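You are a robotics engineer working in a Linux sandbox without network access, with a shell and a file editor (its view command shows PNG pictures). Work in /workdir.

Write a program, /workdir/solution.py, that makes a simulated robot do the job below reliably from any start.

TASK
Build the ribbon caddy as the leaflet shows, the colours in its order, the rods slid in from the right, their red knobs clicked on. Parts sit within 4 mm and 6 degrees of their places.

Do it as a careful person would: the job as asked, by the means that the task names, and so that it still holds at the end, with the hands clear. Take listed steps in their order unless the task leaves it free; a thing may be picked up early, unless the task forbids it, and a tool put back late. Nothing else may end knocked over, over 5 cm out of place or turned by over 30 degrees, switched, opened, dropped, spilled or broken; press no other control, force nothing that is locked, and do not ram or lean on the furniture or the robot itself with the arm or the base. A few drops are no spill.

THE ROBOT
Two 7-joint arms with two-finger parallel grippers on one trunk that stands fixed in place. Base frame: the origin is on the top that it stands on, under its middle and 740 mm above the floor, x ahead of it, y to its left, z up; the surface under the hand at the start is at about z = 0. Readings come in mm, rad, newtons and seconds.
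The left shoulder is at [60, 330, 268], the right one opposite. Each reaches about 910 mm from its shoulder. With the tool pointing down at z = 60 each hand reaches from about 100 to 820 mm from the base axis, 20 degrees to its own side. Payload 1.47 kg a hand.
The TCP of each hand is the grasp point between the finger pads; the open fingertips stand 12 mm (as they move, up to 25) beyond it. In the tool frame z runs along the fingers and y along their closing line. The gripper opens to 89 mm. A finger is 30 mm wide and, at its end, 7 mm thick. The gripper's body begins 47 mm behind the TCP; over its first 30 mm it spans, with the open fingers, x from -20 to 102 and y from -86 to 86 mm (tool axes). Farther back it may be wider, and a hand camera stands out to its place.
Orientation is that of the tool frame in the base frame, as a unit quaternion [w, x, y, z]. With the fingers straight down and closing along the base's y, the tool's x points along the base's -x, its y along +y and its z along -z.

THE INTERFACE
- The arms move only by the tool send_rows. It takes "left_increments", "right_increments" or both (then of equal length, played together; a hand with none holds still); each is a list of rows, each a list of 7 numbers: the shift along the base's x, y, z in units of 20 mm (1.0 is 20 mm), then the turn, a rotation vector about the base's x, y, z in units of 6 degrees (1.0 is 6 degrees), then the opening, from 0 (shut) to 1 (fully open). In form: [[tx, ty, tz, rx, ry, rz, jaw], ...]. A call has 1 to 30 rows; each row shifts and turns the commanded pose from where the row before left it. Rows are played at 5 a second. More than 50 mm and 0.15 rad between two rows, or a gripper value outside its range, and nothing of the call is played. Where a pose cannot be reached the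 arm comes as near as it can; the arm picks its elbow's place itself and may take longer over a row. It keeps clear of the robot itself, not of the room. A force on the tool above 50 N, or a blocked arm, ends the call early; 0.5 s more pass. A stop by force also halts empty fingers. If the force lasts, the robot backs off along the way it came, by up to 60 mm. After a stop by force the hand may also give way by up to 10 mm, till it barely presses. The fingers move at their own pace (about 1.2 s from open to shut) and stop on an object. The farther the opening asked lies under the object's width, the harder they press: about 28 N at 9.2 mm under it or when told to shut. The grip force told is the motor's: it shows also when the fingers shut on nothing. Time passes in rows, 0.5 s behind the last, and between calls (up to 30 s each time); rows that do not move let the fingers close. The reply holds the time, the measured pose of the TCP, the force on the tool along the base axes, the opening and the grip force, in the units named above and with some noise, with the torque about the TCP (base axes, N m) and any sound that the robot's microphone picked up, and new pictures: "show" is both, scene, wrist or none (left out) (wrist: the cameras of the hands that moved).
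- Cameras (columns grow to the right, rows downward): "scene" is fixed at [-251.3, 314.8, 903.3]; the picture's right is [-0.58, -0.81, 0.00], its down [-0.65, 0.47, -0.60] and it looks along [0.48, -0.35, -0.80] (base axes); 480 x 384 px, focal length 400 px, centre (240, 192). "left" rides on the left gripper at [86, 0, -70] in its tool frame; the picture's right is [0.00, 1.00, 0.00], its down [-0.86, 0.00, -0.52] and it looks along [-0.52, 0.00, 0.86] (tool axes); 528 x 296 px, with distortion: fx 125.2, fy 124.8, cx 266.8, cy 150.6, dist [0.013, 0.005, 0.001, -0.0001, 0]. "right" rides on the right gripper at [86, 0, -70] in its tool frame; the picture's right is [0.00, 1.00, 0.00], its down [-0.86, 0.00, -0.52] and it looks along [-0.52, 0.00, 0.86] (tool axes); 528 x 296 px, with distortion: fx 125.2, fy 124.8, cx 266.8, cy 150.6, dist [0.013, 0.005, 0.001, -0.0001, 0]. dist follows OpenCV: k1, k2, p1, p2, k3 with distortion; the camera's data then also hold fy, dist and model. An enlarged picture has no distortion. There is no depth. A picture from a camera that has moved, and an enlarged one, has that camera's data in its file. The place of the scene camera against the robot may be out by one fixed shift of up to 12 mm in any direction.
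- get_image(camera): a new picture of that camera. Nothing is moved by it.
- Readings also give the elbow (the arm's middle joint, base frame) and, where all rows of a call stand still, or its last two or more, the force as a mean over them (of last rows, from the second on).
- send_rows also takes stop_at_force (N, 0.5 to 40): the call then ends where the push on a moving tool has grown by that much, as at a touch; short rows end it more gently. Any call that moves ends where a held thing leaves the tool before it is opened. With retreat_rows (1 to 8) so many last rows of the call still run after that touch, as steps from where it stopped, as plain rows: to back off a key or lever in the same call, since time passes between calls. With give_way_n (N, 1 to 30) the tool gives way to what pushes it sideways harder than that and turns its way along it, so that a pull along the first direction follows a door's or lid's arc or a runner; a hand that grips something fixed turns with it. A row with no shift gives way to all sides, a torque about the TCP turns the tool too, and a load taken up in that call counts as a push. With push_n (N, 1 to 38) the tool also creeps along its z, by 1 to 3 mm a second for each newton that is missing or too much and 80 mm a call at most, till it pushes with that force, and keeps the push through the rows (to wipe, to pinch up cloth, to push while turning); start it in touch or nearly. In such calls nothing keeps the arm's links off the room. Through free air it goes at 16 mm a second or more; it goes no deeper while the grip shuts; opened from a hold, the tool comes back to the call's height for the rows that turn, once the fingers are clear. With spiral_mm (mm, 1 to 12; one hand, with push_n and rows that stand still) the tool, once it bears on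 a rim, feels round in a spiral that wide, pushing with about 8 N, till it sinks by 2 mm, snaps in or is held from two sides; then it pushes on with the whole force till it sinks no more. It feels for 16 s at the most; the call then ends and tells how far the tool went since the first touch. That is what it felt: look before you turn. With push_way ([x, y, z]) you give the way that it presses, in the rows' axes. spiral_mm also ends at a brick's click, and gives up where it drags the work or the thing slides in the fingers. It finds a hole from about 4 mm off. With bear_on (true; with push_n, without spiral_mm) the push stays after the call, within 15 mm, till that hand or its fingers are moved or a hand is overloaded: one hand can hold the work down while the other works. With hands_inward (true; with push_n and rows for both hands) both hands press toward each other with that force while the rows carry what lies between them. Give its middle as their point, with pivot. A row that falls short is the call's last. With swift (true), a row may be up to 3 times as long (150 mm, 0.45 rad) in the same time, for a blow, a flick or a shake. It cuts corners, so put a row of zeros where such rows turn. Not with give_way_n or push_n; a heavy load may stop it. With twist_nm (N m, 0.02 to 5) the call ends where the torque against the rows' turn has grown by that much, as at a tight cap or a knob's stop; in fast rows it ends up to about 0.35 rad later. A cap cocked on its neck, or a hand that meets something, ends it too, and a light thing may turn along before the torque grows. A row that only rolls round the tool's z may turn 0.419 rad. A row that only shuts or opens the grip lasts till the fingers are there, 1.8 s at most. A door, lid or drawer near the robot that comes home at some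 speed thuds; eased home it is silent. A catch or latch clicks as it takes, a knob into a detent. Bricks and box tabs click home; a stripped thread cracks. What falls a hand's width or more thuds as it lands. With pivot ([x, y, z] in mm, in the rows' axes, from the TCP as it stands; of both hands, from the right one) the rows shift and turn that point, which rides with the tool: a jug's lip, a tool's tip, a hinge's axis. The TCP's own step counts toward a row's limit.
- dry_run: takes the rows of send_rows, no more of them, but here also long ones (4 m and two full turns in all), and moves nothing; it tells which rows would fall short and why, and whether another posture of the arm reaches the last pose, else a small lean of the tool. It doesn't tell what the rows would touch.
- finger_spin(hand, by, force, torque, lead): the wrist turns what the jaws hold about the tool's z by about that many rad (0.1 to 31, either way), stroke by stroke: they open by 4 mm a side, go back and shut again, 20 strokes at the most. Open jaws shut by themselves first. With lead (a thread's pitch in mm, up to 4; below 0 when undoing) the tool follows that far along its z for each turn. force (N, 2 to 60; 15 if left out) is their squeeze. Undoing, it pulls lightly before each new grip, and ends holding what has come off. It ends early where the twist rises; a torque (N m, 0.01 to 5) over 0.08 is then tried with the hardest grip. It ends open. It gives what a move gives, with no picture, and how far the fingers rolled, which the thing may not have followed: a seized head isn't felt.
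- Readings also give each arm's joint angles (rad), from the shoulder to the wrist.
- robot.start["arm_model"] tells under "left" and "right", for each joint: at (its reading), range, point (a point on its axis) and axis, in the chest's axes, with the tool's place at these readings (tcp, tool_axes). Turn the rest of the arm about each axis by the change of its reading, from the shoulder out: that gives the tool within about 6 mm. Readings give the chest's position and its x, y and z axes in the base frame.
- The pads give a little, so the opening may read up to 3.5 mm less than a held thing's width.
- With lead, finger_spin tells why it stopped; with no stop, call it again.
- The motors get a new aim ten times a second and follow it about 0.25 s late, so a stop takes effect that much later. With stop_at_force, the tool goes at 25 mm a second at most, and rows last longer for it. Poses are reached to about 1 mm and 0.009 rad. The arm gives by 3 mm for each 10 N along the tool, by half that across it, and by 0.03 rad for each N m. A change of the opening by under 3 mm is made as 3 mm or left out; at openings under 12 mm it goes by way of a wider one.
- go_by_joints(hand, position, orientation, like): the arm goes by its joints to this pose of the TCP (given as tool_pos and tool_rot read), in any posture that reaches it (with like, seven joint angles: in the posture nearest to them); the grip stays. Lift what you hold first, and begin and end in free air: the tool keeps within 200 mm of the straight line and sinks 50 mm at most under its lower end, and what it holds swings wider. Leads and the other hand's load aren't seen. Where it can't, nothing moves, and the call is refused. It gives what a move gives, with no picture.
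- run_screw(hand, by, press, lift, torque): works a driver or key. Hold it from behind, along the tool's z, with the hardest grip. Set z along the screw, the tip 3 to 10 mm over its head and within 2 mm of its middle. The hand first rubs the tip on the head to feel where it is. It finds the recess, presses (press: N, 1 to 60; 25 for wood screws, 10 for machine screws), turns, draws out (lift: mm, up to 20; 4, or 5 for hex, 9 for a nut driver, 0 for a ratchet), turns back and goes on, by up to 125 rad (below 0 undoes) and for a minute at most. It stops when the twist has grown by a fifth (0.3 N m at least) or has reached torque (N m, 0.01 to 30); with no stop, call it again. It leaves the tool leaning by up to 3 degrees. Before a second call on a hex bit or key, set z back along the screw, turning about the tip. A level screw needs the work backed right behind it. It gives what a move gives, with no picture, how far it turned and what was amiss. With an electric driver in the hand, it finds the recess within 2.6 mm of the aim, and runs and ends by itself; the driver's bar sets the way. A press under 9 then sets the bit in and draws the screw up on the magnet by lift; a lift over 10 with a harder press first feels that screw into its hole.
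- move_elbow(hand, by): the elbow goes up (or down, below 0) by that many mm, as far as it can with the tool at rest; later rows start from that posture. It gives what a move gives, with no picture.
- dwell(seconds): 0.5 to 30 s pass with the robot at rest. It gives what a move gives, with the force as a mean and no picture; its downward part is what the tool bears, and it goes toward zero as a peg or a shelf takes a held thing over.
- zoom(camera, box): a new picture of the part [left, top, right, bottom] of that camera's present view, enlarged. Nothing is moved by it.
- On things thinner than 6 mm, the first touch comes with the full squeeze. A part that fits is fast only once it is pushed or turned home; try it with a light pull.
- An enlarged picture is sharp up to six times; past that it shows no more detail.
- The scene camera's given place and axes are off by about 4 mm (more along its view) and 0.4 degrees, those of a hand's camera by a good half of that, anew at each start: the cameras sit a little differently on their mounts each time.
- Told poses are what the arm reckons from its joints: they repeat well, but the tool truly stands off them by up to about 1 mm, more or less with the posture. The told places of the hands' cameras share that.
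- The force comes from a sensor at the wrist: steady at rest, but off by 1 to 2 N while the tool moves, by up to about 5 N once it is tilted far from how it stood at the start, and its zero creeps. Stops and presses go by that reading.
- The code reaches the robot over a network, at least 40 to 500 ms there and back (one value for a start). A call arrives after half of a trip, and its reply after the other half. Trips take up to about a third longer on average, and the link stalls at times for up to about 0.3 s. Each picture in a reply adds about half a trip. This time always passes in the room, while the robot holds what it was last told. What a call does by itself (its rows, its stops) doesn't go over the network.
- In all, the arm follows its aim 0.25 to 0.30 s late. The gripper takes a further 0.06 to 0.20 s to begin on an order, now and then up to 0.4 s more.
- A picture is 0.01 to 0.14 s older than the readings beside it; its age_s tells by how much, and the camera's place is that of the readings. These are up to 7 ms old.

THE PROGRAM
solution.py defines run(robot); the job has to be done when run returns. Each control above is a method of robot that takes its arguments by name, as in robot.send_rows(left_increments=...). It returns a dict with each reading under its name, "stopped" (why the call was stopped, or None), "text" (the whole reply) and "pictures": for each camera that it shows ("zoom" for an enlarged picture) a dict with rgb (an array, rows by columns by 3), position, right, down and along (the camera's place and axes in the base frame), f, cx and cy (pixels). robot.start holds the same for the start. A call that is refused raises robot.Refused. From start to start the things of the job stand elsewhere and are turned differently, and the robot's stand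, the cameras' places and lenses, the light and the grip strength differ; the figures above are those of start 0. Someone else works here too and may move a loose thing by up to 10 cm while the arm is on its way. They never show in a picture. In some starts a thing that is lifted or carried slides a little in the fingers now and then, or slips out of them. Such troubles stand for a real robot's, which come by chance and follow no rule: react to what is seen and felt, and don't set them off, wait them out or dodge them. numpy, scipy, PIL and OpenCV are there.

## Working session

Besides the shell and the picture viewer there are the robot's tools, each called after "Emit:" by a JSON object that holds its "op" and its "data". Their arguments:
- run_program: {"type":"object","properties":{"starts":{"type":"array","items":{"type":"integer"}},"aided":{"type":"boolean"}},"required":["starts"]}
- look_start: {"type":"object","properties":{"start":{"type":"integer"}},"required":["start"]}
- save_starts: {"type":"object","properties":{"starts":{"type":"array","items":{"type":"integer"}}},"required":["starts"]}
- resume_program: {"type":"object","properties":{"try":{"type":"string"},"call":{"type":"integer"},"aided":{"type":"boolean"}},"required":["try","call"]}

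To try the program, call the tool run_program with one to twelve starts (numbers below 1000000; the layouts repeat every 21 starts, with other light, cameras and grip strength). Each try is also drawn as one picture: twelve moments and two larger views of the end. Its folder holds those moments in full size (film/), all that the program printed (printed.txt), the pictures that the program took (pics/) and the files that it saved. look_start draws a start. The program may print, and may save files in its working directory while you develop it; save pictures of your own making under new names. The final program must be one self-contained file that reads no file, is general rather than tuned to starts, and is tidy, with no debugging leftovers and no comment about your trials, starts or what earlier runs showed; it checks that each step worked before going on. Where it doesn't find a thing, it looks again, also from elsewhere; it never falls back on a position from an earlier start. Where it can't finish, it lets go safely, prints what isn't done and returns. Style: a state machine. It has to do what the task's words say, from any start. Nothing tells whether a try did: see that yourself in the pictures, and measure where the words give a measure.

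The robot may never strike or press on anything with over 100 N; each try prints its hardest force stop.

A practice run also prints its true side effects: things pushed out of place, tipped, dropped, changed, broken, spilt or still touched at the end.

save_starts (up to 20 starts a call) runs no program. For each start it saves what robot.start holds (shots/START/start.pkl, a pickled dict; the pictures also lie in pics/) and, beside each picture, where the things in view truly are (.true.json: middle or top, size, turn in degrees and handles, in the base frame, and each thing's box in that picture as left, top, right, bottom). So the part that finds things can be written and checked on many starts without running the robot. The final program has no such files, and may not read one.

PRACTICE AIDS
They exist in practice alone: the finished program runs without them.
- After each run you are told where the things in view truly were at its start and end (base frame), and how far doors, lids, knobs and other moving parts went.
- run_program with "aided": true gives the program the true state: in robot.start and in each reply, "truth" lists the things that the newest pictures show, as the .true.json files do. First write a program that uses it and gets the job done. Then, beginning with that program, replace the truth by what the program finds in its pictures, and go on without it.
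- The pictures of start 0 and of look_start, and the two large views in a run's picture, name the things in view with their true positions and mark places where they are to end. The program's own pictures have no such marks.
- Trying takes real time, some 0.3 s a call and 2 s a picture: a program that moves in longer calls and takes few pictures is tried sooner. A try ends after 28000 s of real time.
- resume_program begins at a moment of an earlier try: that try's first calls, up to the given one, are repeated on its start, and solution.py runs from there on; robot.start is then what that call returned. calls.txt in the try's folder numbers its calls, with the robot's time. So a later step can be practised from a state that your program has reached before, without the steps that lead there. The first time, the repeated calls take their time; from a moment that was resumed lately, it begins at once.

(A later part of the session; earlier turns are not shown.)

```bash
cd /workdir && cat src/70_plan.py; cat dev/trace.py
```

```text
# ---------------------------------------------------------------------------
# Planning: which hand takes a part, by which grip, and where it can be put
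# ---------------------------------------------------------------------------

class Plan:
    """One hand's move of one part: the grip, as turned at either end, and the postures on the way in there."""

    def __init__(self, part, goal, arm, grip, turns, postures):
        self.part, self.goal, self.arm, self.grip = part, goal, arm, grip
        self.first_turn, self.last_turn = (part.kind.turns[k] for k in turns)
        self.pick_postures, self.put_postures = postures
        self.choice = part, arm, grip, turns[0]

    def grasp(self):
        return self.part.pose @ self.first_turn @ self.grip.pose

    def hover(self):
        return hover_over(self.grasp(), max(CARRY_HEIGHT - self.part.lowest(), 60))

    def tool(self, back):
        """The tool's pose that has the held part this far short of its goal."""
        return shift(-back * self.goal.way) @ self.goal.pose @ self.last_turn @ inverse(self.part.in_hand)

    def dipped(self, back):
        """The same for a rod, with its tip low: one that rubs the top of a reel's bore drags the reel askew."""
        hole = self.goal.pose @ shift(-6, 0)
        dip = np.degrees(2.3 / max(239 - back, 90))
        return hole @ turn(Y, -dip) @ inverse(hole) @ self.tool(back)


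class Push:
    """How a hand's shut fingers come behind a rod or knob and push it towards its seat."""

    def __init__(self, part, seat, arm, attitude):
        self.part, self.goal, self.arm, self.postures = part, seat, arm, None
        self.choice = part, arm, attitude
        lean, roll, flip = attitude
        way = seat.way
        tool = turn(Z, heading(way)) @ turn(X, roll) @ turn(Y, -lean) @ tool_down(0, 0, 0, 180 * flip)
        side = -1 if flip else 1
        corner, spot = apply(tool, [(15 * side, 0, fingertip(0)), (12 * side, 0, fingertip(0) - 5)])
        end = min(apply(seat.pose, part.shape.corners * X), key=way.dot)
        self.home = shift(end - spot + way * ((spot - corner) @ way)) @ tool
        self.behind = shift(-(max(seat.shortfall(part), 0) + 10) * way) @ self.home
        self.hover = hover_over(self.behind, 80)


class Planner:
    MOST_SLANT = 66.0

    def __init__(self, room):
        self.room = room
        self.failed = collections.Counter()

    def pick_postures(self, arm, part, grip, tool):
        hover = hover_over(tool, max(CARRY_HEIGHT - part.lowest(), 60))
        poses = [between(hover, tool, share) for share in (0, 0.5, 0.8, 1)]
        fits = all(self.room.hand_fits(pose, grip.opening, [part]) for pose in poses[::-1])
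        return self.room.reach(arm, poses) if fits else None

    def put_postures(self, arm, part, grip, tool, goal):
        entry = shift(-goal.run * goal.way) @ tool
        lowest = apply(shift(-goal.run * goal.way) @ goal.pose, part.shape.corners)[:, 2].min()
        poses = [shift(0, 0, CARRY_HEIGHT + 8 - lowest) @ entry]
        poses += [between(entry, tool, share) for share in np.linspace(0, 1, 2 + int(goal.run / 70))]
        fits = all(self.room.hand_fits(pose, grip.width + 5, [part], part.kind is BARS) for pose in poses[::-1])
        return self.room.reach(arm, poses) if fits else None

    @staticmethod
    def strain(joints):
        """A cost for postures that are near a limit or hold the elbow out."""
        return 10 * abs(joints[2]) + 30 * max(abs(joints[6]) - 2.4, 0) + 60 * max(joints[3] - 2.9, 0)

    def arms_for(self, goal):
        """A knob goes on by the left hand, since the right one has to hold the rod against it."""
        return [self.room.left] if isinstance(goal, Seat) and goal.kind is KNOBS else self.room.arms

    def plan(self, part, goal):
        """The easiest plan that takes the part to the goal in one grip, or None."""
        turns, options = part.kind.turns, []
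        for grip in part.kind.grips:
            firsts, lasts = ([(slant(pose @ one @ grip.pose), k) for k, one in enumerate(turns)
                              if slant(pose @ one @ grip.pose) < self.MOST_SLANT] for pose in (part.pose, goal.pose))
            for arm in self.arms_for(goal):
                stretch = sum(abs(np.linalg.norm((place(pose) - arm.kinematics.shoulder)[:2]) - 380) / 20
                              for pose in (part.pose, goal.pose))
                options += [(stretch + grip.penalty + first_slant + 1.2 * last_slant
                             + 25 * self.failed[part, arm, grip, first], arm, grip, first, last)
                            for first_slant, first in firsts for last_slant, last in lasts]

        @functools.cache
        def pick(arm, grip, k):
            return self.pick_postures(arm, part, grip, part.pose @ turns[k] @ grip.pose)

        @functools.cache
        def put(arm, grip, k):
            return self.put_postures(arm, part, grip, goal.pose @ turns[k] @ grip.pose, goal)

        best, least = None, np.inf
        for cost, arm, grip, first, last in sorted(options, key=lambda option: option[0]):
            if cost < least and put(arm, grip, last) and pick(arm, grip, first):
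                postures = pick(arm, grip, first), put(arm, grip, last)
                start, end = postures[0][-1], postures[1][-1]
                cost += self.strain(start) + self.strain(end) + 2 * abs(start[6] - end[6])
                if cost < least:
                    best, least = Plan(part, goal, arm, grip, (first, last), postures), cost
        return best

    def onward(self, arm, goal):
        """A plan that takes the arm's load to the goal as it is held now, or None."""
        part = arm.load
        tools = [goal.pose @ one @ inverse(part.in_hand) for one in part.kind.turns]
        for k in np.argsort([slant(tool) + angle_between(tool, arm.pose) / 4 for tool in tools]):
            postures = slant(tools[k]) < self.MOST_SLANT and self.put_postures(arm, part, part.grip, tools[k], goal)
            if postures:
                return Plan(part, goal, arm, part.grip, (k, k), (None, postures))
        return None

    def pushes(self, part, seat, arm):
        """The ways, easiest first, in which this arm can push a rod or knob home."""
        def cost(attitude):
            return attitude[0] + 1.2 * abs(attitude[1]) + 25 * self.failed[part, arm, attitude]

        for attitude in sorted(itertools.product((0, 15, 30, 45, 60), (0, 15, -15, 30, -30, 45, -45), (1, 0)), key=cost):
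            push = Push(part, seat, arm, attitude)
            poses = [push.hover, push.behind, push.home]
            if all(self.room.hand_fits(pose, 0, [part]) for pose in poses):
                push.postures = self.room.reach(arm, poses)
                if push.postures:
                    yield push

    def backing(self, rod, plan, postures):
        """How the free hand can hold the rod while the plan's arm goes through these postures, or None."""
        backer = plan.arm.other
        return next((push for push in self.pushes(rod, rod.seat, backer)
                     if all(self.room.mutual_slack(backer, own, other) > 0
                            for own in push.postures for other in postures)), None)

    def free_spots(self, part, poses, gap):
        """Those of the poses at which the part would stand clear of all else, each with the room around it."""
        for pose in poses:
            room = self.room.gap(moved_balls(pose, part.shape.balls), [part], table=False)
            if room > gap:
                yield pose, room

    def sites(self, base):
        """Where to build, best first: the label towards the robot, within easy reach of both hands."""
        def cost(pose, room):
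            x, y, _ = place(pose)
            return (abs(x - 345) / 3 + abs(y - 20) / 8 + abs(wrap(heading(pose[:3, 1])))
                    + 2 * max(35 - room, 0) + 35 * (pose is not base.pose))

        poses = [flat_pose(x, y, yaw) for x in range(230, 410, 15) for y in range(-220, 241, 15)
                 for yaw in (-105, -90, -75)]
        if abs(heading(base.pose[:3, 1])) < 20 and base.lowest() < 10:
            poses.append(base.pose)
        return [Spot(pose) for pose, _ in sorted(self.free_spots(base, poses, 6), key=lambda spot: cost(*spot))[:30]]

    def resting_spots(self, part, stance):
        """Free places on the table for the part in this stance, those that both hands reach easily first."""
        level = shift(-apply(stance.pose, part.shape.middle) * (1, 1, 0)) @ stance.pose
        poses = [flat_pose(x, y, yaw) @ level for x in range(150, 480, 30) for y in range(-400, 401, 30)
                 for yaw in (0, 90)]
        spots = sorted(self.free_spots(part, poses, 30), key=lambda spot: np.linalg.norm(
            apply(spot[0], part.shape.middle) - (380, 100, 0)) - 3 * min(spot[1], 70))
        return [Spot(pose) for pose, _ in spots[:40]]

    def relay(self, part, seat):
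        """A plan that puts the part down where one grip can take it on to its seat, or None."""
        present = part.pose
        for stance in part.kind.stances:
            for spot in [] if stance.holder else self.resting_spots(part, stance):
                part.pose = spot.pose
                onward = self.plan(part, seat)
                part.pose = present
                plan = onward and self.plan(part, spot)
                if plan:
                    return plan
        return None

    def put_down(self, arm):
        """A plan that puts the arm's load on the table, or None."""
        part = arm.load
        spots = self.sites(part) if part.kind is BASES else (
            spot for stance in part.kind.stances if not stance.holder for spot in self.resting_spots(part, stance))
        return next(filter(None, (self.onward(arm, spot) for spot in spots)), None)


import pickle,time,os,sys,traceback,io
np.set_printoptions(precision=2,suppress=True,linewidth=200)
CFG=eval(open('/workdir/dev/cfg.txt').read())
LOG=open('log.txt','w',buffering=1);N=[0];CALLS=[0];LAST={}
def log(*a): print(*a,file=LOG)
def tw(T): return np.r_[T[:3,3],np.degrees(rotvec_between(np.eye(4),T))]
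def dbg(view,things,others,name):
    k=2;im=cv2.resize(view.rgb[...,::-1],None,fx=k,fy=k,interpolation=cv2.INTER_CUBIC)
    for t in things:
        P,px,n,sc=view.outline(t,[o for o in others if o is not t])
        if not len(P): continue
        out=view.edges(px,n,np.maximum(2/sc,2),t.edge_colour)
        for p,o,s in zip(px,out,sc):
            c=(255,0,255) if np.isnan(o) else (0,255,0) if abs(o*s)<0.3+0.5*s else (0,0,255)
            cv2.circle(im,tuple(np.round(((p+.5)*k-.5)*16).astype(int)),18,c,-1,cv2.LINE_AA,4)
    N[0]+=1;cv2.imwrite('d%03d.jpg'%N[0],im)
    pickle.dump(dict(tint=view.arm.table_tint,grippers=[(a.width,g.pose) for a,g in zip((view.arm,view.arm.other),view.grippers)],rgb=view.rgb,camera=view.camera,f=view.focal,c=view.centre,things=[(t.name,t.colour,t.pose) for t in things]),open('d%03d.pkl'%N[0],'wb'))
    return N[0]
class Spy:
    def __init__(s,r): s.r=r;s.start=r.start;s.Refused=r.Refused
    def __getattr__(s,n):
        def f(**k):
            try: r=getattr(s.r,n)(**k)
            except s.Refused as e:
                log("   REFUSED",n,e,k.get("like") and np.array(k["like"]));raise
            CALLS[0]+=1
            if r.get('truth'): LAST['truth']=r['truth']
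            if 'time_s' in r: LAST['t']=r['time_s']
            odd=[l for l in r['text'].split('\n') if l and not l.startswith(('time_s','left_','right_','chest','left joints','right joints','every row','stopped in row'))] if n!='zoom' else []
            st=r['stopped'] if r['stopped'] and 'as much as was asked' not in r['stopped'] else ''
            if odd or st: log('   TEXT',CALLS[0],n,st,odd)
            return r
        return f
def wrapm(cls,name,after):
    old=getattr(cls,name)
    def f(self,*a,**k):
        g=after(self,*a,**k);next(g)
        try: r=old(self,*a,**k)
        except Exception as e:
            try: g.send(e)
            except StopIteration: pass
            raise
        try: g.send(r)
        except StopIteration: pass
        return r
    setattr(cls,name,f)
def t_feel(a,target,force,*x,**k):
    r=yield
    log('   feel',a.side,force,'N short',r if isinstance(r,Exception) else round(r,1),'off',tw(inverse(target)@a.pose),'F',a.force,'w',a.width)
wrapm(Arm,'feel',t_feel)
_fit=fit
def fit(doubts,views,*a,**k):
    r=_fit(doubts,views,*a,**k);LAST['fit']=r;return r
def t_confirm(e,part,views,*x,**k):
    view=views[0];old=part.pose;r=yield
    log('   confirm',part.name,'%.2f fill %.2f'%(LAST['fit'].get(part,-1),fill(part,[view],e.in_sight())),tw(inverse(old)@part.pose),'d',dbg(view,[part],e.in_sight(),''))
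wrapm(Eyes,'confirm',t_confirm)
def t_measure(e,part,base,doubt,views,*x,**k):
    op,ob=part.pose,base.pose;r=yield
    r=LAST['fit']
    log('   measure base %.2f'%r.get(base,-1),tw(inverse(ob)@base.pose),'part %.2f fill %.2f'%(r.get(part,-1),fill(part,views,e.in_sight())),tw(inverse(op)@part.pose),'rel',place(inverse(base.pose)@part.pose),'d',[dbg(v,[base,part],e.in_sight(),'') for v in views])
wrapm(Eyes,'measure',t_measure)
def t_cfind(c,t,st,*x,**k):
    shape,colour=t.shape,t.name;r=yield
    if not isinstance(r,Exception): log('   find',colour,len(c.views),' | '.join('%.2f %s s%d'%(m,apply(p,shape.middle).round(),t.kind.stances.index(q)) for m,p,q in r))
wrapm(Chart,'find',t_cfind)
def t_slide(e,arm,views):
    old=arm.load.pose;t0=time.process_time();r=yield
    if time.process_time()-t0>1.5: log('   slide search cpu %.0f'%(time.process_time()-t0),tw(inverse(old)@arm.load.pose))
wrapm(Eyes,'follow_slide',t_slide)
G=globals()
class P(pickle.Pickler):
    def persistent_id(s,o):
        if isinstance(o,Spy): return 'robot'
        if isinstance(o,(Kind,Shape)) or (isinstance(o,type) and G.get(o.__name__) is o and o is not Rotation):
            for k,v in G.items():
                if v is o: return k
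        if isinstance(o,Grip):
            for k,v in G.items():
                if isinstance(v,Kind) and o in v.grips: return '%s.grips[%d]'%(k,v.grips.index(o))
        if isinstance(o,State): return 'State.'+o.name
def restore(f,robot):
    class U(pickle.Unpickler):
        def persistent_load(s,p): return robot if p=='robot' else eval(p,G)
    return U(open(f,'rb')).load()
def run(robot):
    robot=Spy(robot)
    if robot.start['time_s']>1:
        job,state,CALLS[0]=restore(CFG['resume'],robot)
        for a in job.room.arms: a._read(robot.start)
        CALLS[0]=CFG.get('call',CALLS[0])
    else:
        job,state=Job(robot),State.SURVEY
        if CFG.get('seats'): job.seats=[job.seats[i] for i in CFG['seats']]
    if 'hook' in G: hook(job,robot)
    while state is not State.DONE:
        if state.name in CFG.get('dump',('CHOOSE','FIND_PARTS','RECOVER','CLICK_KNOB','PUSH_ROD','ALIGN')):
            v=job.eyes.views
            if state.name not in('FIND_PARTS','RECOVER'): job.eyes.views=[]
            try: P(open('s%04d_%s.pkl'%(CALLS[0],state.name),'wb')).dump((job,state,CALLS[0]))
            except Exception as e: log('nodump',e)
            job.eyes.views=v
        if state.name==CFG.get('stop'): break
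        t0=time.process_time();log('[%d %.0fs] %s'%(CALLS[0],LAST.get('t',0),state.name));sb=job.setback
        new=job.step(state)
        if job.setback is not sb: log('  !!',state.name,job.setback)
        if time.process_time()-t0>5: log('   cpu %.0f'%(time.process_time()-t0))
        p=job.plan
        if new is State.APPROACH:
            log('  PLAN',p.part.name,p.part.middle().round(),'->',getattr(p.goal,'name','spot'),place(p.goal.pose).round(),p.arm.side,'grip',p.part.kind.grips.index(p.grip),'slant %.0f/%.0f'%(slant(p.grasp()),slant(p.goal.pose@p.last_turn@p.grip.pose)),p.pick_postures[-1],p.put_postures[-1])
        if state is State.VERIFY and p and LAST.get('truth') and p.part.pose is not None:
            t=min(LAST['truth'],key=lambda t:np.linalg.norm(t['centre']-p.part.middle()));log('   truth',t['name'],t['centre']-p.part.middle(),t['yaw'],t['tilt'])
        if state is State.FIND_PARTS and not os.path.exists('layout.pkl'): pickle.dump(((job.eyes.low[1]+job.eyes.high[1])/2,[(t.kind.name,t.colour,t.pose) for t in [job.base]+job.parts]),open('layout.pkl','wb'))
        state=new
    log('END',CALLS[0],LAST.get('t'),'missing',[s.name for s in job.open_seats()])

_li=Lost.__init__
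Lost.__init__=lambda s,p,*h: _li(s,p,*h) if h else Setback.__init__(s,p)
```

```bash
cd /workdir && cat src/80_job.py
```

```text
# ---------------------------------------------------------------------------
# The job, as a state machine
# ---------------------------------------------------------------------------

class State(enum.Enum):
    """Each state is carried out by the method of Job with its name, which gives the next state."""

    SURVEY = enum.auto()
    CALIBRATE = enum.auto()
    FIND_PARTS = enum.auto()
    CHOOSE = enum.auto()
    CHOOSE_SITE = enum.auto()
    APPROACH = enum.auto()
    GRASP = enum.auto()
    CARRY = enum.auto()
    SET_DOWN = enum.auto()
    ALIGN = enum.auto()
    LOWER = enum.auto()
    SLIDE_ROD = enum.auto()
    PUSH_ROD = enum.auto()
    FIT_KNOB = enum.auto()
    CLICK_KNOB = enum.auto()
    VERIFY = enum.auto()
    INSPECT = enum.auto()
    RECOVER = enum.auto()
    FINISH = enum.auto()
    DONE = enum.auto()


class Job:
    PATIENCE, PATIENCE_IN_ALL = 8, 40  # setbacks over one part, and over the whole job
    TOLERANCE = 3.5, 5.5  # mm, degrees

    def __init__(self, robot):
        self.room = Room(robot)
        self.eyes, self.planner = Eyes(self.room), Planner(self.room)
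        self.base = Part(BASES, "oak")
        self.seats = leaflet_seats(self.base)
        self.parts = [Part(seat.kind, seat.colour) for seat in self.seats]
        self.room.things += [self.base, *self.parts, *(part.holder for part in self.parts)]
        self.is_calibrated = self.base_is_set = False
        self.plan = self.setback = None
        self.setbacks = self.setbacks_in_all = 0

    def step(self, state):
        try:
            return getattr(self, state.name.lower())()
        except Setback as setback:
            print(f"{state.name}: {setback}")
            self.setback = setback
            return State.RECOVER

    def open_seats(self):
        return [seat for seat in self.seats if all(part.seat is not seat for part in self.parts)]

    def candidates(self, seat):
        """The loose parts that suit the seat and have been found, nearest first."""
        parts = [part for part in self.parts if (part.kind, part.colour) == (seat.kind, seat.colour)
                 and not part.seat and part.pose is not None]
        return sorted(parts, key=lambda part: (not seat.has_entered(part), distance(part.pose, seat.pose)))

    def is_threaded(self, part):
        """Whether the part is a rod in the caddy or is held by one, so that it cannot be lifted out."""
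        if part.seat and part.kind in (PANELS, REELS):
            return any(rod.kind is RODS and self.is_threaded(rod) and part.gap(moved_balls(rod.pose, ROD.balls)) < 0
                       for rod in self.parts)
        return part.pose is not None and any(seat.kind is part.kind and seat.has_entered(part) for seat in self.seats)

    def is_weary(self, beyond=0):
        return self.setbacks > self.PATIENCE + beyond or self.setbacks_in_all > self.PATIENCE_IN_ALL + beyond

    # -- Taking stock ---------------------------------------------------------

    def survey(self):
        """Picture the table and find the base on it."""
        eyes, base = self.eyes, self.base
        eyes.survey()
        if not self.room.furniture:
            eyes.find_furniture()
        chart = eyes.chart(eyes.views)
        if base not in self.room.loads() and not eyes.is_still_there(base, chart):
            if not eyes.find(base, chart):
                raise Lost(base, "was not found")
            base.pose = max((base.pose @ half for half in HALF_TURNS), key=lambda pose: pose[0, 1])
            self.base_is_set = any(part.seat for part in self.parts)
        return State.FIND_PARTS if self.is_calibrated else State.CALIBRATE

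    def calibrate(self):
        self.eyes.calibrate(self.base)
        self.is_calibrated = True
        return State.FIND_PARTS

    def find_parts(self):
        """Find each part that is not, or no longer, where it was believed to be."""
        chart = self.eyes.chart(self.eyes.views)
        free = [part for part in self.parts if part not in self.room.loads() and not self.is_threaded(part)]
        missing = [part for part in free if not self.eyes.is_still_there(part, chart)]
        for part in missing:
            part.pose = None
        for part in sorted(missing, key=lambda part: (part.colour == "black", part.kind is KNOBS)):
            self.eyes.find(part, chart)
        return State.CHOOSE

    # -- Deciding -------------------------------------------------------------

    def choose(self):
        """Plan the next step of the leaflet."""
        planner, seats = self.planner, self.open_seats()
        self.plan = None
        for arm in self.room.arms:
            if arm.load:
                grip_anew = self.setbacks % 3 == 0 or self.is_weary() or arm.load not in self.candidates(seats[0])
                self.plan = (not grip_anew and planner.onward(arm, seats[0])) or planner.put_down(arm)
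                if not self.plan:
                    raise Setback(f"there is no place to put the {arm.load.name}")
                return State.CARRY
        if not seats:
            return State.INSPECT
        if self.is_weary():
            return State.FINISH
        if not self.base_is_set:
            return State.CHOOSE_SITE
        seat, parts = seats[0], self.candidates(seats[0])
        if not parts:
            raise Lost(seat, "has not been found")
        if seat.has_entered(parts[0]):
            return State.PUSH_ROD if seat.kind is RODS else State.CLICK_KNOB
        plans = (make(part, seat) for make in (planner.plan, planner.relay) for part in parts)
        self.plan = next(filter(None, plans), None)
        if not self.plan:
            raise Lost(seat, "cannot be gripped as it lies")
        return State.APPROACH

    def choose_site(self):
        """Plan to stand the base with its label towards the robot, unless it stands well as it is."""
        self.eyes.read_label(self.base)
        for spot in self.planner.sites(self.base):
            if spot.pose is self.base.pose:
                self.base_is_set = True
                return State.CHOOSE
            self.plan = self.planner.plan(self.base, spot)
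            if self.plan:
                return State.APPROACH
        raise Lost(self.base, "cannot be turned to face the robot")

    # -- Fetching a part ------------------------------------------------------

    def approach(self):
        """Go over the part and see that it is still there."""
        plan, arm, part = self.plan, self.plan.arm, self.plan.part
        self.room.travel(arm, plan.pick_postures[0], plan.pick_postures)
        arm.set_opening(plan.grip.opening)
        self.eyes.confirm(part, [arm.look(part.corners(), 1.3)], 7)
        arm.move(between(plan.hover(), plan.grasp(), 0.5))
        self.eyes.confirm(part, [arm.look(part.corners(), 1.2)], 3)
        return State.GRASP

    def grasp(self):
        plan, arm, part = self.plan, self.plan.arm, self.plan.part
        hover = plan.hover()
        if arm.feel(plan.grasp(), 8, 25) > 2.5:
            raise Lost(part, "could not be reached by the fingers")
        arm.set_opening(0)
        if abs(arm.width - plan.grip.width + 1) > 3:
            raise Lost(part, "was not gripped")
        part.in_hand, part.grip, arm.load = inverse(arm.pose) @ part.pose @ plan.first_turn, plan.grip, part
        arm.move(shift(0, 0, 25) @ arm.pose, 40)
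        arm.move(hover)
        return State.CARRY

    def carry(self):
        plan = self.plan
        self.room.travel(plan.arm, plan.put_postures[0], plan.put_postures)
        return State.SET_DOWN if isinstance(plan.goal, Spot) else State.ALIGN

    def set_down(self):
        """Put the load on the table."""
        plan, arm, part = self.plan, self.plan.arm, self.plan.part
        arm.move(plan.tool(45))
        if arm.feel(plan.tool(-12), 11 if part is self.base else 5, 15) > 12 + 20:
            raise Lost(part, "met something above the table")
        arm.let_go(plan.goal.pose)
        self.eyes.confirm(part, [arm.look(part.corners(), 1.3)], 7)
        self.base_is_set = True
        return State.CHOOSE

    # -- Putting it in --------------------------------------------------------

    def align(self):
        """Bring the load before its seat, and measure where the two truly are."""
        plan, arm, part, base, eyes = self.plan, self.plan.arm, self.plan.part, self.base, self.eyes
        entry = plan.tool(plan.goal.run + 8 * (part.kind in (PANELS, REELS)))
        leading = (-235, 0, 0) if part.kind is RODS else part.shape.middle
        watchers = [arm]
        if part.kind is not REELS:
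            azimuths = [(heading(entry[:3, 1]) + off, abs(abs(wrap(off, 180)) - 20)) for off in range(0, 360, 20)]
            places = around(azimuths, ((170, 140), (150, 190), (230, 180), (300, 240)))
            watchers.append(eyes.go_and_see(apply(entry @ part.in_hand, leading), places, arm.other, plan.put_postures))
        eyes.confirm(base, [watchers[-1].look(base.corners(), 1.1)], 7)
        if arm.feel(entry, 6, 25) > 3:
            raise Lost(part, "met something on the way to its seat")
        views = []
        for watcher in watchers:
            views.append(watcher.look(np.vstack([part.corners(), base.corners()]), 1.05))
            if part.kind in (REELS, KNOBS) or part.kind is RODS and watcher is not arm:
                detail = apply(part.pose, leading) + block((-30, 30), (-30, 30), (-30, 30))
                views.append(watcher.look(detail, 1.0, views[-1].offset))
        believed = part.pose
        eyes.follow_slide(arm, views)
        if not eyes.measure(part, base, plane_doubt(part.in_hand[1, :3], 4.0, 0.5, 0.5, part.kind is not KNOBS), views):
            raise Setback(f"the {part.name} is not seen clearly before its seat")
        part.in_hand = inverse(arm.pose) @ part.pose
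        if distance(believed, part.pose) > 4.5 or angle_between(believed, part.pose) > 4:
            raise Setback(f"the {part.name} has slid in the fingers")
        return {RODS: State.SLIDE_ROD, KNOBS: State.FIT_KNOB}.get(part.kind, State.LOWER)

    def lower(self):
        """Lower a panel, reel or bar into its seat."""
        plan, arm, part, seat = self.plan, self.plan.arm, self.plan.part, self.plan.goal
        arm.settle(plan.tool(seat.run - 8))
        arm.feel(plan.tool(-4), 5, 12)
        if seat.shortfall(part) > 3.5:
            arm.search(seat.way)
            arm.ease(-seat.way)
        short = seat.shortfall(part)
        if short > 3.5:
            raise Setback(f"the {part.name} stopped {short:.0f} mm short")
        arm.let_go(seat.pose)
        return State.VERIFY

    def slide_rod(self):
        """Lead a rod in until the caddy bears it."""
        plan, arm, rod, seat = self.plan, self.plan.arm, self.plan.part, self.plan.goal
        arm.settle(plan.dipped(252))
        arm.thread([plan.dipped(back) for back in np.linspace(252, 85, 8)], 4)
        short = seat.shortfall(rod)
        if short > 125:
            arm.thread([plan.dipped(back) for back in np.linspace(short, seat.run, 6)], 15)
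            raise Setback(f"the rod stopped {short:.0f} mm short")
        arm.let_go(shift(-short * seat.way) @ seat.pose)
        return State.PUSH_ROD

    def push_rod(self):
        """Push the rod home with the shut fingers: loose, it finds its own way through the last holes."""
        seat = self.open_seats()[0]
        rod = self.candidates(seat)[0]
        self.plan = push = next((push for arm in self.room.arms[::-1] for push in self.planner.pushes(rod, seat, arm)), None)
        arm = self.get_behind(push)
        arm.thread([between(arm.pose, push.home, share) for share in np.linspace(0, 1, 4)], 4)
        short = (place(push.home) - place(arm.pose)) @ seat.way
        rod.pose = shift(-short * seat.way) @ seat.pose
        arm.withdraw(-seat.way)
        if short > 3:
            raise Setback(f"the rod stopped {short:.0f} mm short")
        return State.VERIFY

    def fit_knob(self):
        """Stick a knob on the tip of its rod, with the other hand behind the rod's head."""
        plan, arm, knob, seat = self.plan, self.plan.arm, self.plan.part, self.plan.goal
        backing = self.planner.backing(self.rod_of(seat), plan, plan.put_postures[1:])
        backer = self.get_behind(backing)
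        backer.feel(shift(-1.5 * seat.way) @ backing.home, 4, 12)
        high = shift(0, 0, 0.7)  # the rod can give upwards, but not downwards
        arm.settle(high @ plan.tool(20))
        arm.feel(high @ plan.tool(0), 10, 10)
        short = seat.shortfall(knob)
        arm.ease(-seat.way)
        backer.withdraw(seat.way)
        if short > 8:
            arm.move(plan.tool(seat.run), 30)
            raise Setback("the knob missed the rod")
        arm.let_go(shift(-short * seat.way) @ seat.pose)
        return State.CLICK_KNOB

    def click_knob(self):
        """Press knob and rod together between the shut fingers of both hands, which push harder than a grip holds."""
        planner, seat = self.planner, self.open_seats()[0]
        knob, backing = self.candidates(seat)[0], None
        for self.plan in planner.pushes(knob, seat, self.room.left):
            backing = planner.backing(self.rod_of(seat), self.plan, self.plan.postures)
            if backing:
                break
        if not backing:
            raise Setback("the hands cannot get at both ends of the rod")
        self.room.travel(self.plan.arm, self.plan.postures[0])
        backer, arm = self.get_behind(backing), self.get_behind(self.plan)
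        backer.feel(shift(-1.5 * seat.way) @ backing.home, 4, 12)
        arm.clicked = False
        arm.press_against_other(seat.way, 32)
        arm.withdraw(-seat.way)
        backer.withdraw(seat.way)
        if not arm.clicked:
            raise Setback("the knob did not click")
        knob.pose = seat.pose
        return State.VERIFY

    def rod_of(self, knob_seat):
        return next(part for part in self.parts if part.kind is RODS and part.seat.point[1] == knob_seat.point[1])

    def get_behind(self, push):
        """Bring the shut fingers to where the push begins; gives their arm."""
        if not push:
            raise Setback("no hand can get behind the rod")
        self.room.travel(push.arm, push.postures[0], push.postures)
        push.arm.set_opening(0)
        if push.arm.feel(push.behind, 5, 25) > 2.5:
            raise Setback(f"the fingers did not get behind the {push.part.name}")
        return push.arm

    # -- Checking -------------------------------------------------------------

    def sits_well(self, part, seat, views):
        part.pose = seat.pose
        seen = self.eyes.measure(part, self.base, level_doubt(part, 2.0, 1.5, 2.0), views)
        return seen and all(np.less(seat.misfit(part), self.TOLERANCE))

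    def verify(self):
        """See that the part sits in its seat; if a first look leaves a doubt, from two more sides."""
        arm, part, seat = self.plan.arm, self.plan.part, self.plan.goal
        views = [arm.look(self.base.corners(), 1.05)]
        views.append(arm.look(part.corners(), 1.2, views[0].offset))
        if not (self.sits_well(part, seat, views) or self.sits_well(part, seat, self.eyes.close_views(place(seat.pose)))):
            raise Lost(part, "does not sit in its seat")
        part.seat, self.setbacks = seat, 0
        return State.CHOOSE

    def inspect(self):
        """Look the finished caddy over from both its ends."""
        self.plan, views = None, []
        for end in (0, 180):
            azimuths = [(heading(self.base.pose[:3, 0]) + end + off, abs(off)) for off in (0, 25, -25, 50, -50)]
            arm = self.eyes.go_and_see(self.base.middle(), around(azimuths, ((150, 250), (110, 290))))
            views.append(arm.look(np.vstack([part.corners() for part in (self.base, *self.parts)]), 1.05))
        for part in self.parts:
            seat = part.seat
            if not self.sits_well(part, seat, views):
                print(f"The {seat.name} no longer seems to sit well.")
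            part.seat = seat
        return State.FINISH

    # -- Setbacks, and the end ------------------------------------------------

    def recover(self):
        """Get the hands clear, then look again or plan anew."""
        self.setbacks, self.setbacks_in_all = self.setbacks + 1, self.setbacks_in_all + 1
        if self.is_weary(beyond=3):
            return State.FINISH
        if self.plan:
            self.planner.failed[self.plan.choice] += 1
        for arm in self.room.arms:
            arm.get_clear()
        return State.SURVEY if isinstance(self.setback, Lost) or not self.is_calibrated else State.CHOOSE

    def finish(self):
        """Leave the hands empty and clear of the work, and tell what is not done."""
        for arm in self.room.arms:
            try:
                if arm.load:
                    arm.feel(shift(0, 0, -arm.load.lowest() - 10) @ arm.pose, 10, 25)
                    arm.let_go(arm.load.pose)
                self.room.travel(arm, arm.parked)
            except Setback as setback:
                print(f"FINISH: {setback}")
        missing = ", ".join(seat.name for seat in self.open_seats())
        print(f"Not done: {missing}." if missing else "The ribbon caddy is built.")
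        return State.DONE


def run(robot):
    job, state = Job(robot), State.SURVEY
    while state is not State.DONE:
        state = job.step(state)
```

```bash
cd /workdir && cat dev/cfg.txt; cat dev/fake.py | head -60; (nohup nice -n 15 python3 dev/fake.py 1,3,5,7,11,12,13,14,15,16,17,18,19 > /tmp/fa.txt 2>&1 &)
```

```text
dict()
"""Offline stand-in: python3 dev/fake.py LAYOUT [seed] ; runs solution.py in /tmp/fake/N"""
import sys,os,json,glob,pickle,runpy,time
sys.path.insert(0,'/workdir/dev')
from sol import *
cv2.setNumThreads(1)
NAMES='red orange yellow green teal blue purple pink white black'.split()
def rgb(t,g,b):
    r=np.array([t/2,g,-t/2]);return np.clip(np.exp(r-r.max()+np.log(150)+b)-6,0,255)
RGB=dict(table=rgb(-.1,0,0),cream=rgb(.09,.01,.2),beech=rgb(.42,.05,.11),oak=rgb(.71,.02,-.1),walnut=rgb(.43,-.04,-.75),red=rgb(1,-.55,-.1),orange=rgb(1.35,.05,0),yellow=rgb(1.3,.45,0),green=rgb(-.03,.55,-.4),teal=rgb(-.9,.44,-.3),blue=rgb(-.8,-.12,-.5),purple=rgb(-.17,-.5,-.5),pink=rgb(.33,-.32,0),white=rgb(.09,.01,.25),black=rgb(.11,0,-1.25),holder=rgb(.85,.0,-1.4),floor=rgb(.7,-.12,-.3),grey=rgb(.06,0,-.1))
def layout(s,rng):
    T=[];seen=set()
    for f in sorted(glob.glob(f'/workdir/shots/{s}/pics/*.true.json'))[::-1]:
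        j=json.load(open(f))
        for t in (j if isinstance(j,list) else j.get('things',j)):
            if tuple(t['centre']) not in seen: seen.add(tuple(t['centre']));T.append(t)
    P=[];cols=iter(NAMES)
    for t in T:
        n=t['name'];c=t['centre']
        if 'caddy base' in n: P.append(Part(BASES,'oak',flat_pose(*c[:2],t['yaw'])))
        if 'end panel' in n: P.append(Part(PANELS,'cream',flat_pose(*c[:2],t['yaw']+90,6)))
        if 'slotted' in n: P.append(Part(BARS,'walnut',flat_pose(*c[:2],t['yaw'])))
        if 'satin' in n: P.append(Part(REELS,next(cols),flat_pose(*c[:2],t['yaw']+90,31)))
        if 'reel rod' in n and not any(p.kind is RODS for p in P):
            for y in(0,56): P.append(Part(RODS,'beech',flat_pose(*c[:2],t['yaw']+90,17)@shift(112.5,y,0)))
    f=f'/workdir/dev/layouts/{s}.pkl'
    if os.path.exists(f):
        yc,L=pickle.load(open(f,'rb'));K={k.name:k for k in(BASES,PANELS,REELS,RODS,KNOBS,BARS)}
        return [Part(K[n],c,p) for n,c,p in L],yc
    yc=min((-120,-20,80,180),key=lambda y:abs(y-P[0].pose[1,3]))
    while sum(p.kind is KNOBS for p in P)<2:
        c=(rng.uniform(100,420),yc-rng.uniform(330,480))
        if min(p.gap(np.array([[*c,20,12]])) for p in P)>30 and np.hypot(c[0]-60,c[1]+330)>130: P.append(Part(KNOBS,'red',shift(*c)@turn(Y,90)))
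    return P,yc
class Fake:
    class Refused(Exception): pass
    def __init__(s,n,seed):
        s.rng=np.random.default_rng(seed);s.parts,s.yc=layout(n,s.rng);s.base=s.parts[0]
        s.start=pickle.load(open(f'/workdir/shots/{n}/start.pkl','rb'));s.t=0
        s.A={h:Arm(s,h) for h in('left','right')}
        s.fixed=[Thing('h',p.holder.shape,'holder',p.pose) for p in s.parts if p.holder.shape]
        for t in s.fixed:
            if t.shape is ROD_RACK: t.pose=shift(0,0,-15)@t.pose
        s.fixed+=[Thing('l',LEAFLET,'cream',shift(525,s.yc,0))]+[Thing('c',COLUMN,'grey',shift(60,y,0)@turn(Y,-90)) for y in(330,-330)]
        s.events=eval(os.environ.get('EV','{}'));s.grips=0
    def reply(s,**k):
        r=dict(stopped=None,text='',time_s=s.t,pictures={})
        for h,a in s.A.items():
            x,y,z,w=Rotation.from_matrix(a.pose[:3,:3]).as_quat()
            r.update({h+'_tool_pos':place(a.pose),h+'_tool_rot':[w,x,y,z],h+'_joint angles':a.joints,h+'_width':a.width,h+'_contact_force':[0,0,0],h+'_moment':[0,0,0]})
            if a.load: a.load.pose=a.pose@a.rel
        r.update(k);return r
    def dwell(s,seconds): s.t+=seconds;return s.reply()
    def dry_run(s,**k): return dict(stopped=None,text='every row is in reach')
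    def drop(s,a,st):
        p=a.load;a.load=None;a.width=0;st=shift(0,0,-apply(st,p.shape.corners)[:,2].min())@st;c=p.middle()
        for k in range(5000):
            p.pose=flat_pose(*(c[:2]+s.rng.normal(0,30+k/20,2)),s.rng.uniform(0,360))@st;b=moved_balls(p.pose,p.shape.balls)
            if p.middle()[0]>60 and min(t.gap(b) for t in s.parts+s.fixed if t is not p)>5: break
        print('FAKE dropped',p.name,p.middle())
    def go_by_joints(s,hand,position,orientation,like):
```

Emit:
{"op": "run_program", "data": {"starts": [0,3,8,10], "aided": true}}

```text
start 0: the program ran to its end; ended at 2876 s after 1672 calls; force stops 0; side effects: none; picture: runs/029_start0/film.png
truly, at the start (base frame, mm): caddy base middle [270.0, -113.0, 20.0], turned -90.0 degrees; end panel middle [278.0, -393.0, 40.0], turned -28.0 degrees; slotted bar middle [420.0, 160.0, 12.0], turned -90.0 degrees; end panel middle [255.0, -435.0, 40.0], turned -28.0 degrees; slotted bar middle [455.0, -25.0, 12.0], turned 89.0 degrees; satin ribbon reel middle [317.0, 146.0, 31.0], turned 152.0 degrees; satin ribbon reel middle [118.0, 88.0, 31.0], turned -174.0 degrees; satin ribbon reel middle [275.0, 69.0, 31.0], turned 152.0 degrees; satin ribbon reel middle [108.0, 175.0, 31.0], turned -174.0 degrees; satin ribbon reel middle [359.0, 224.0, 31.0], turned 152.0 degrees; satin ribbon reel middle [123.0, 44.0, 31.0], turned -174.0 degrees; satin ribbon reel middle [296.0, 107.0, 31.0], turned 152.0 degrees; satin ribbon reel middle [113.0, 131.0, 31.0], turned -174.0 degrees; satin ribbon reel middle [338.0, 185.0, 31.0], turned 152.0 degrees; satin ribbon reel middle [128.0, 0.0, 31.0], turned -174.0 degrees; reel rod middle [402.0, -438.0, 17.0], turned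 -177.0 degrees
truly, at the end (base frame, mm): caddy base middle [304.0, -129.0, 20.0], turned -89.0 degrees; end panel middle [303.0, -19.0, 46.0], turned 1.0 degrees; slotted bar middle [384.0, -127.0, 40.0], turned -89.0 degrees; end panel middle [305.0, -237.0, 46.0], turned 1.0 degrees; slotted bar middle [390.0, 380.0, 12.0], turned 0.0 degrees; satin ribbon reel middle [264.0, -53.0, 51.0], turned 1.0 degrees; satin ribbon reel middle [265.0, -90.0, 51.0], turned -179.0 degrees; satin ribbon reel middle [265.0, -128.0, 51.0], turned -179.0 degrees; satin ribbon reel middle [266.0, -166.0, 51.0], turned -179.0 degrees; satin ribbon reel middle [266.0, -206.0, 51.0], turned 1.0 degrees; satin ribbon reel middle [343.0, -53.0, 51.0], turned -179.0 degrees; satin ribbon reel middle [343.0, -89.0, 51.0], turned -179.0 degrees; satin ribbon reel middle [343.0, -127.0, 51.0], turned -179.0 degrees; satin ribbon reel middle [344.0, -166.0, 51.0], turned 179.0 degrees; satin ribbon reel middle [344.0, -203.0, 51.0], turned -179.0 degrees; reel rod middle [343.0, -131.0, 52.0], turned -179.0 degrees
LOWER: the blue reel stopped 4 mm short
ALIGN: the blue reel has slid in the fingers
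ALIGN: the pink reel has slid in the fingers
ALIGN: the black reel has slid in the fingers
ALIGN: the knob has slid in the fingers
FIT_KNOB: the knob missed the rod
FIT_KNOB: the knob missed the rod
ALIGN: the knob has slid in the fingers
GRASP: the slotted bar slipped out of the fingers
ALIGN: the slotted bar has slid in the fingers
LOWER: the slotted bar stopped 9 mm short
APPROACH: the slotted bar is not where it had been seen
LOWER: the slotted bar stopped 6 mm short
GRASP: the slotted bar slipped out of the fingers
SURVEY: the base was not found
SURVEY: the base was not found
SURVEY: the base was not found
SURVEY: the base was not found
SURVEY: the base was not found
SURVEY: the base was not found
SURVEY: the base was not found
SURVEY: the base was not found
SURVEY: the base was not found
SURVEY: the base was not found
SURVEY: the base was not found
Not done: front bar.

start 3: the program ran to its end; ended at 1325 s after 735 calls; force stops 0; side effects: none; picture: runs/029_start3/film.png
truly, at the start (base frame, mm): caddy base middle [192.0, 129.0, 20.0], turned -179.0 degrees; end panel middle [150.0, -57.0, 40.0], turned 17.0 degrees; slotted bar middle [403.0, 300.0, 12.0], turned -86.0 degrees; end panel middle [164.0, -103.0, 40.0], turned 17.0 degrees; slotted bar middle [453.0, 369.0, 12.0], turned -84.0 degrees; satin ribbon reel middle [330.0, 384.0, 31.0], turned 173.0 degrees; satin ribbon reel middle [241.0, 400.0, 31.0], turned 177.0 degrees; satin ribbon reel middle [320.0, 297.0, 31.0], turned 173.0 degrees; satin ribbon reel middle [245.0, 488.0, 31.0], turned 177.0 degrees; satin ribbon reel middle [341.0, 472.0, 31.0], turned 173.0 degrees; satin ribbon reel middle [239.0, 356.0, 31.0], turned 177.0 degrees; satin ribbon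 reel middle [325.0, 341.0, 31.0], turned 173.0 degrees; satin ribbon reel middle [243.0, 444.0, 31.0], turned 177.0 degrees; satin ribbon reel middle [335.0, 428.0, 31.0], turned 173.0 degrees; satin ribbon reel middle [237.0, 312.0, 31.0], turned 177.0 degrees; reel rod middle [394.0, -121.0, 17.0], turned -167.0 degrees
truly, at the end (base frame, mm): caddy base middle [243.0, 130.0, 20.0], turned -91.0 degrees; end panel middle [243.0, 239.0, 46.0], turned 179.0 degrees; slotted bar middle [323.0, 129.0, 40.0], turned -90.0 degrees; end panel middle [242.0, 21.0, 46.0], turned -1.0 degrees; slotted bar middle [162.0, 131.0, 40.0], turned -90.0 degrees; satin ribbon reel middle [205.0, 205.0, 51.0], turned 179.0 degrees; satin ribbon reel middle [204.0, 169.0, 51.0], turned 179.0 degrees; satin ribbon reel middle [204.0, 131.0, 51.0], turned 179.0 degrees; satin ribbon reel middle [203.0, 92.0, 51.0], turned 169.0 degrees; satin ribbon reel middle [203.0, 55.0, 51.0], turned 179.0 degrees; satin ribbon reel middle [283.0, 205.0, 51.0], turned 179.0 degrees; satin ribbon reel middle [282.0, 168.0, 51.0], turned -1.0 degrees; satin ribbon reel middle [282.0, 130.0, 51.0], turned 179.0 degrees; satin ribbon reel middle [281.0, 91.0, 51.0], turned -1.0 degrees; satin ribbon reel middle [281.0, 53.0, 51.0], turned -1.0 degrees; reel rod middle [282.0, 126.0, 52.0], turned 180.0 degrees
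The front bar no longer seems to sit well.
The ribbon caddy is built.

start 8: the program ran to its end; ended at 1677 s after 926 calls; force stops 0; side effects: none; picture: runs/029_start8/film.png
truly, at the start (base frame, mm): caddy base middle [228.0, 85.0, 20.0], turned -98.0 degrees; end panel middle [221.0, -108.0, 40.0], turned 3.0 degrees; slotted bar middle [406.0, 186.0, 12.0], turned -95.0 degrees; end panel middle [223.0, -156.0, 40.0], turned 3.0 degrees; slotted bar middle [506.0, 484.0, 12.0], turned 156.0 degrees; satin ribbon reel middle [320.0, 370.0, 31.0], turned -180.0 degrees; satin ribbon reel middle [201.0, 371.0, 31.0], turned -157.0 degrees; satin ribbon reel middle [320.0, 282.0, 31.0], turned -180.0 degrees; satin ribbon reel middle [167.0, 452.0, 31.0], turned -157.0 degrees; satin ribbon reel middle [320.0, 458.0, 31.0], turned -180.0 degrees; satin ribbon reel middle [219.0, 331.0, 31.0], turned -157.0 degrees; satin ribbon reel middle [320.0, 326.0, 31.0], turned -180.0 degrees; satin ribbon reel middle [184.0, 412.0, 31.0], turned -157.0 degrees; satin ribbon reel middle [320.0, 414.0, 31.0], turned -180.0 degrees; satin ribbon reel middle [236.0, 290.0, 31.0], turned -157.0 degrees; reel rod middle [405.0, -198.0, 17.0], turned 173.0 degrees
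truly, at the end (base frame, mm): caddy base middle [227.0, 88.0, 20.0], turned -99.0 degrees; end panel middle [245.0, 196.0, 46.0], turned -9.0 degrees; slotted bar middle [406.0, 186.0, 12.0], turned -95.0 degrees; end panel middle [210.0, -19.0, 46.0], turned -9.0 degrees; slotted bar middle [506.0, 484.0, 12.0], turned 156.0 degrees; satin ribbon reel middle [201.0, 168.0, 51.0], turned 171.0 degrees; satin ribbon reel middle [195.0, 131.0, 51.0], turned -9.0 degrees; satin ribbon reel middle [189.0, 94.0, 51.0], turned -9.0 degrees; satin ribbon reel middle [182.0, 56.0, 51.0], turned -9.0 degrees; satin ribbon reel middle [177.0, 20.0, 51.0], turned 171.0 degrees; satin ribbon reel middle [278.0, 156.0, 51.0], turned -9.0 degrees; satin ribbon reel middle [272.0, 120.0, 51.0], turned 171.0 degrees; satin ribbon reel middle [266.0, 83.0, 51.0], turned 171.0 degrees; satin ribbon reel middle [260.0, 44.0, 51.0], turned 171.0 degrees; satin ribbon reel middle [254.0, 7.0, 51.0], turned -9.0 degrees; reel rod middle [266.0, 79.0, 52.0], turned -9.0 degrees
APPROACH: the pink reel is not where it had been seen
CHOOSE: the front rod cannot be gripped as it lies
CHOOSE: the front rod cannot be gripped as it lies
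CHOOSE: the front rod cannot be gripped as it lies
CHOOSE: the front rod cannot be gripped as it lies
CHOOSE: the front rod cannot be gripped as it lies
CHOOSE: the front rod cannot be gripped as it lies
CHOOSE: the front rod cannot be gripped as it lies
CHOOSE: the front rod cannot be gripped as it lies
CHOOSE: the front rod cannot be gripped as it lies
Not done: front rod, back knob, front knob, back bar, front bar.

start 10: the program ran to its end; ended at 1618 s after 772 calls; force stops 0; side effects: none; picture: runs/029_start10/film.png
truly, at the start (base frame, mm): caddy base middle [204.0, 71.0, 20.0], turned -109.0 degrees; end panel middle [286.0, -146.0, 40.0], turned -3.0 degrees; slotted bar middle [420.0, 360.0, 12.0], turned -90.0 degrees; end panel middle [284.0, -194.0, 40.0], turned -3.0 degrees; slotted bar middle [478.0, 339.0, 12.0], turned -95.0 degrees; satin ribbon reel middle [351.0, 387.0, 31.0], turned -177.0 degrees; satin ribbon reel middle [192.0, 380.0, 31.0], turned -164.0 degrees; satin ribbon reel middle [356.0, 299.0, 31.0], turned -177.0 degrees; satin ribbon reel middle [168.0, 464.0, 31.0], turned -164.0 degrees; satin ribbon reel middle [347.0, 475.0, 31.0], turned -177.0 degrees; satin ribbon reel middle [205.0, 337.0, 31.0], turned -164.0 degrees; satin ribbon reel middle [354.0, 343.0, 31.0], turned -177.0 degrees; satin ribbon reel middle [180.0, 422.0, 31.0], turned -164.0 degrees; satin ribbon reel middle [349.0, 431.0, 31.0], turned -177.0 degrees; satin ribbon reel middle [217.0, 295.0, 31.0], turned -164.0 degrees; reel rod middle [417.0, -187.0, 17.0], turned 179.0 degrees
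truly, at the end (base frame, mm): caddy base middle [274.0, 65.0, 20.0], turned -91.0 degrees; end panel middle [275.0, 174.0, 46.0], turned 0.0 degrees; slotted bar middle [194.0, 65.0, 40.0], turned -91.0 degrees; end panel middle [273.0, -44.0, 46.0], turned -1.0 degrees; slotted bar middle [354.0, 64.0, 40.0], turned -91.0 degrees; satin ribbon reel middle [236.0, 141.0, 51.0], turned -1.0 degrees; satin ribbon reel middle [236.0, 105.0, 51.0], turned 179.0 degrees; satin ribbon reel middle [235.0, 66.0, 51.0], turned 179.0 degrees; satin ribbon reel middle [235.0, 27.0, 51.0], turned 179.0 degrees; satin ribbon reel middle [234.0, -10.0, 51.0], turned -1.0 degrees; satin ribbon reel middle [314.0, 140.0, 51.0], turned 179.0 degrees; satin ribbon reel middle [313.0, 104.0, 51.0], turned -1.0 degrees; satin ribbon reel middle [313.0, 64.0, 51.0], turned -1.0 degrees; satin ribbon reel middle [313.0, 27.0, 51.0], turned -1.0 degrees; satin ribbon reel middle [312.0, -11.0, 51.0], turned -1.0 degrees; reel rod middle [313.0, 61.0, 52.0], turned 179.0 degrees
APPROACH: the green reel is not where it had been seen
The front bar no longer seems to sit well.
The ribbon caddy is built.
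```

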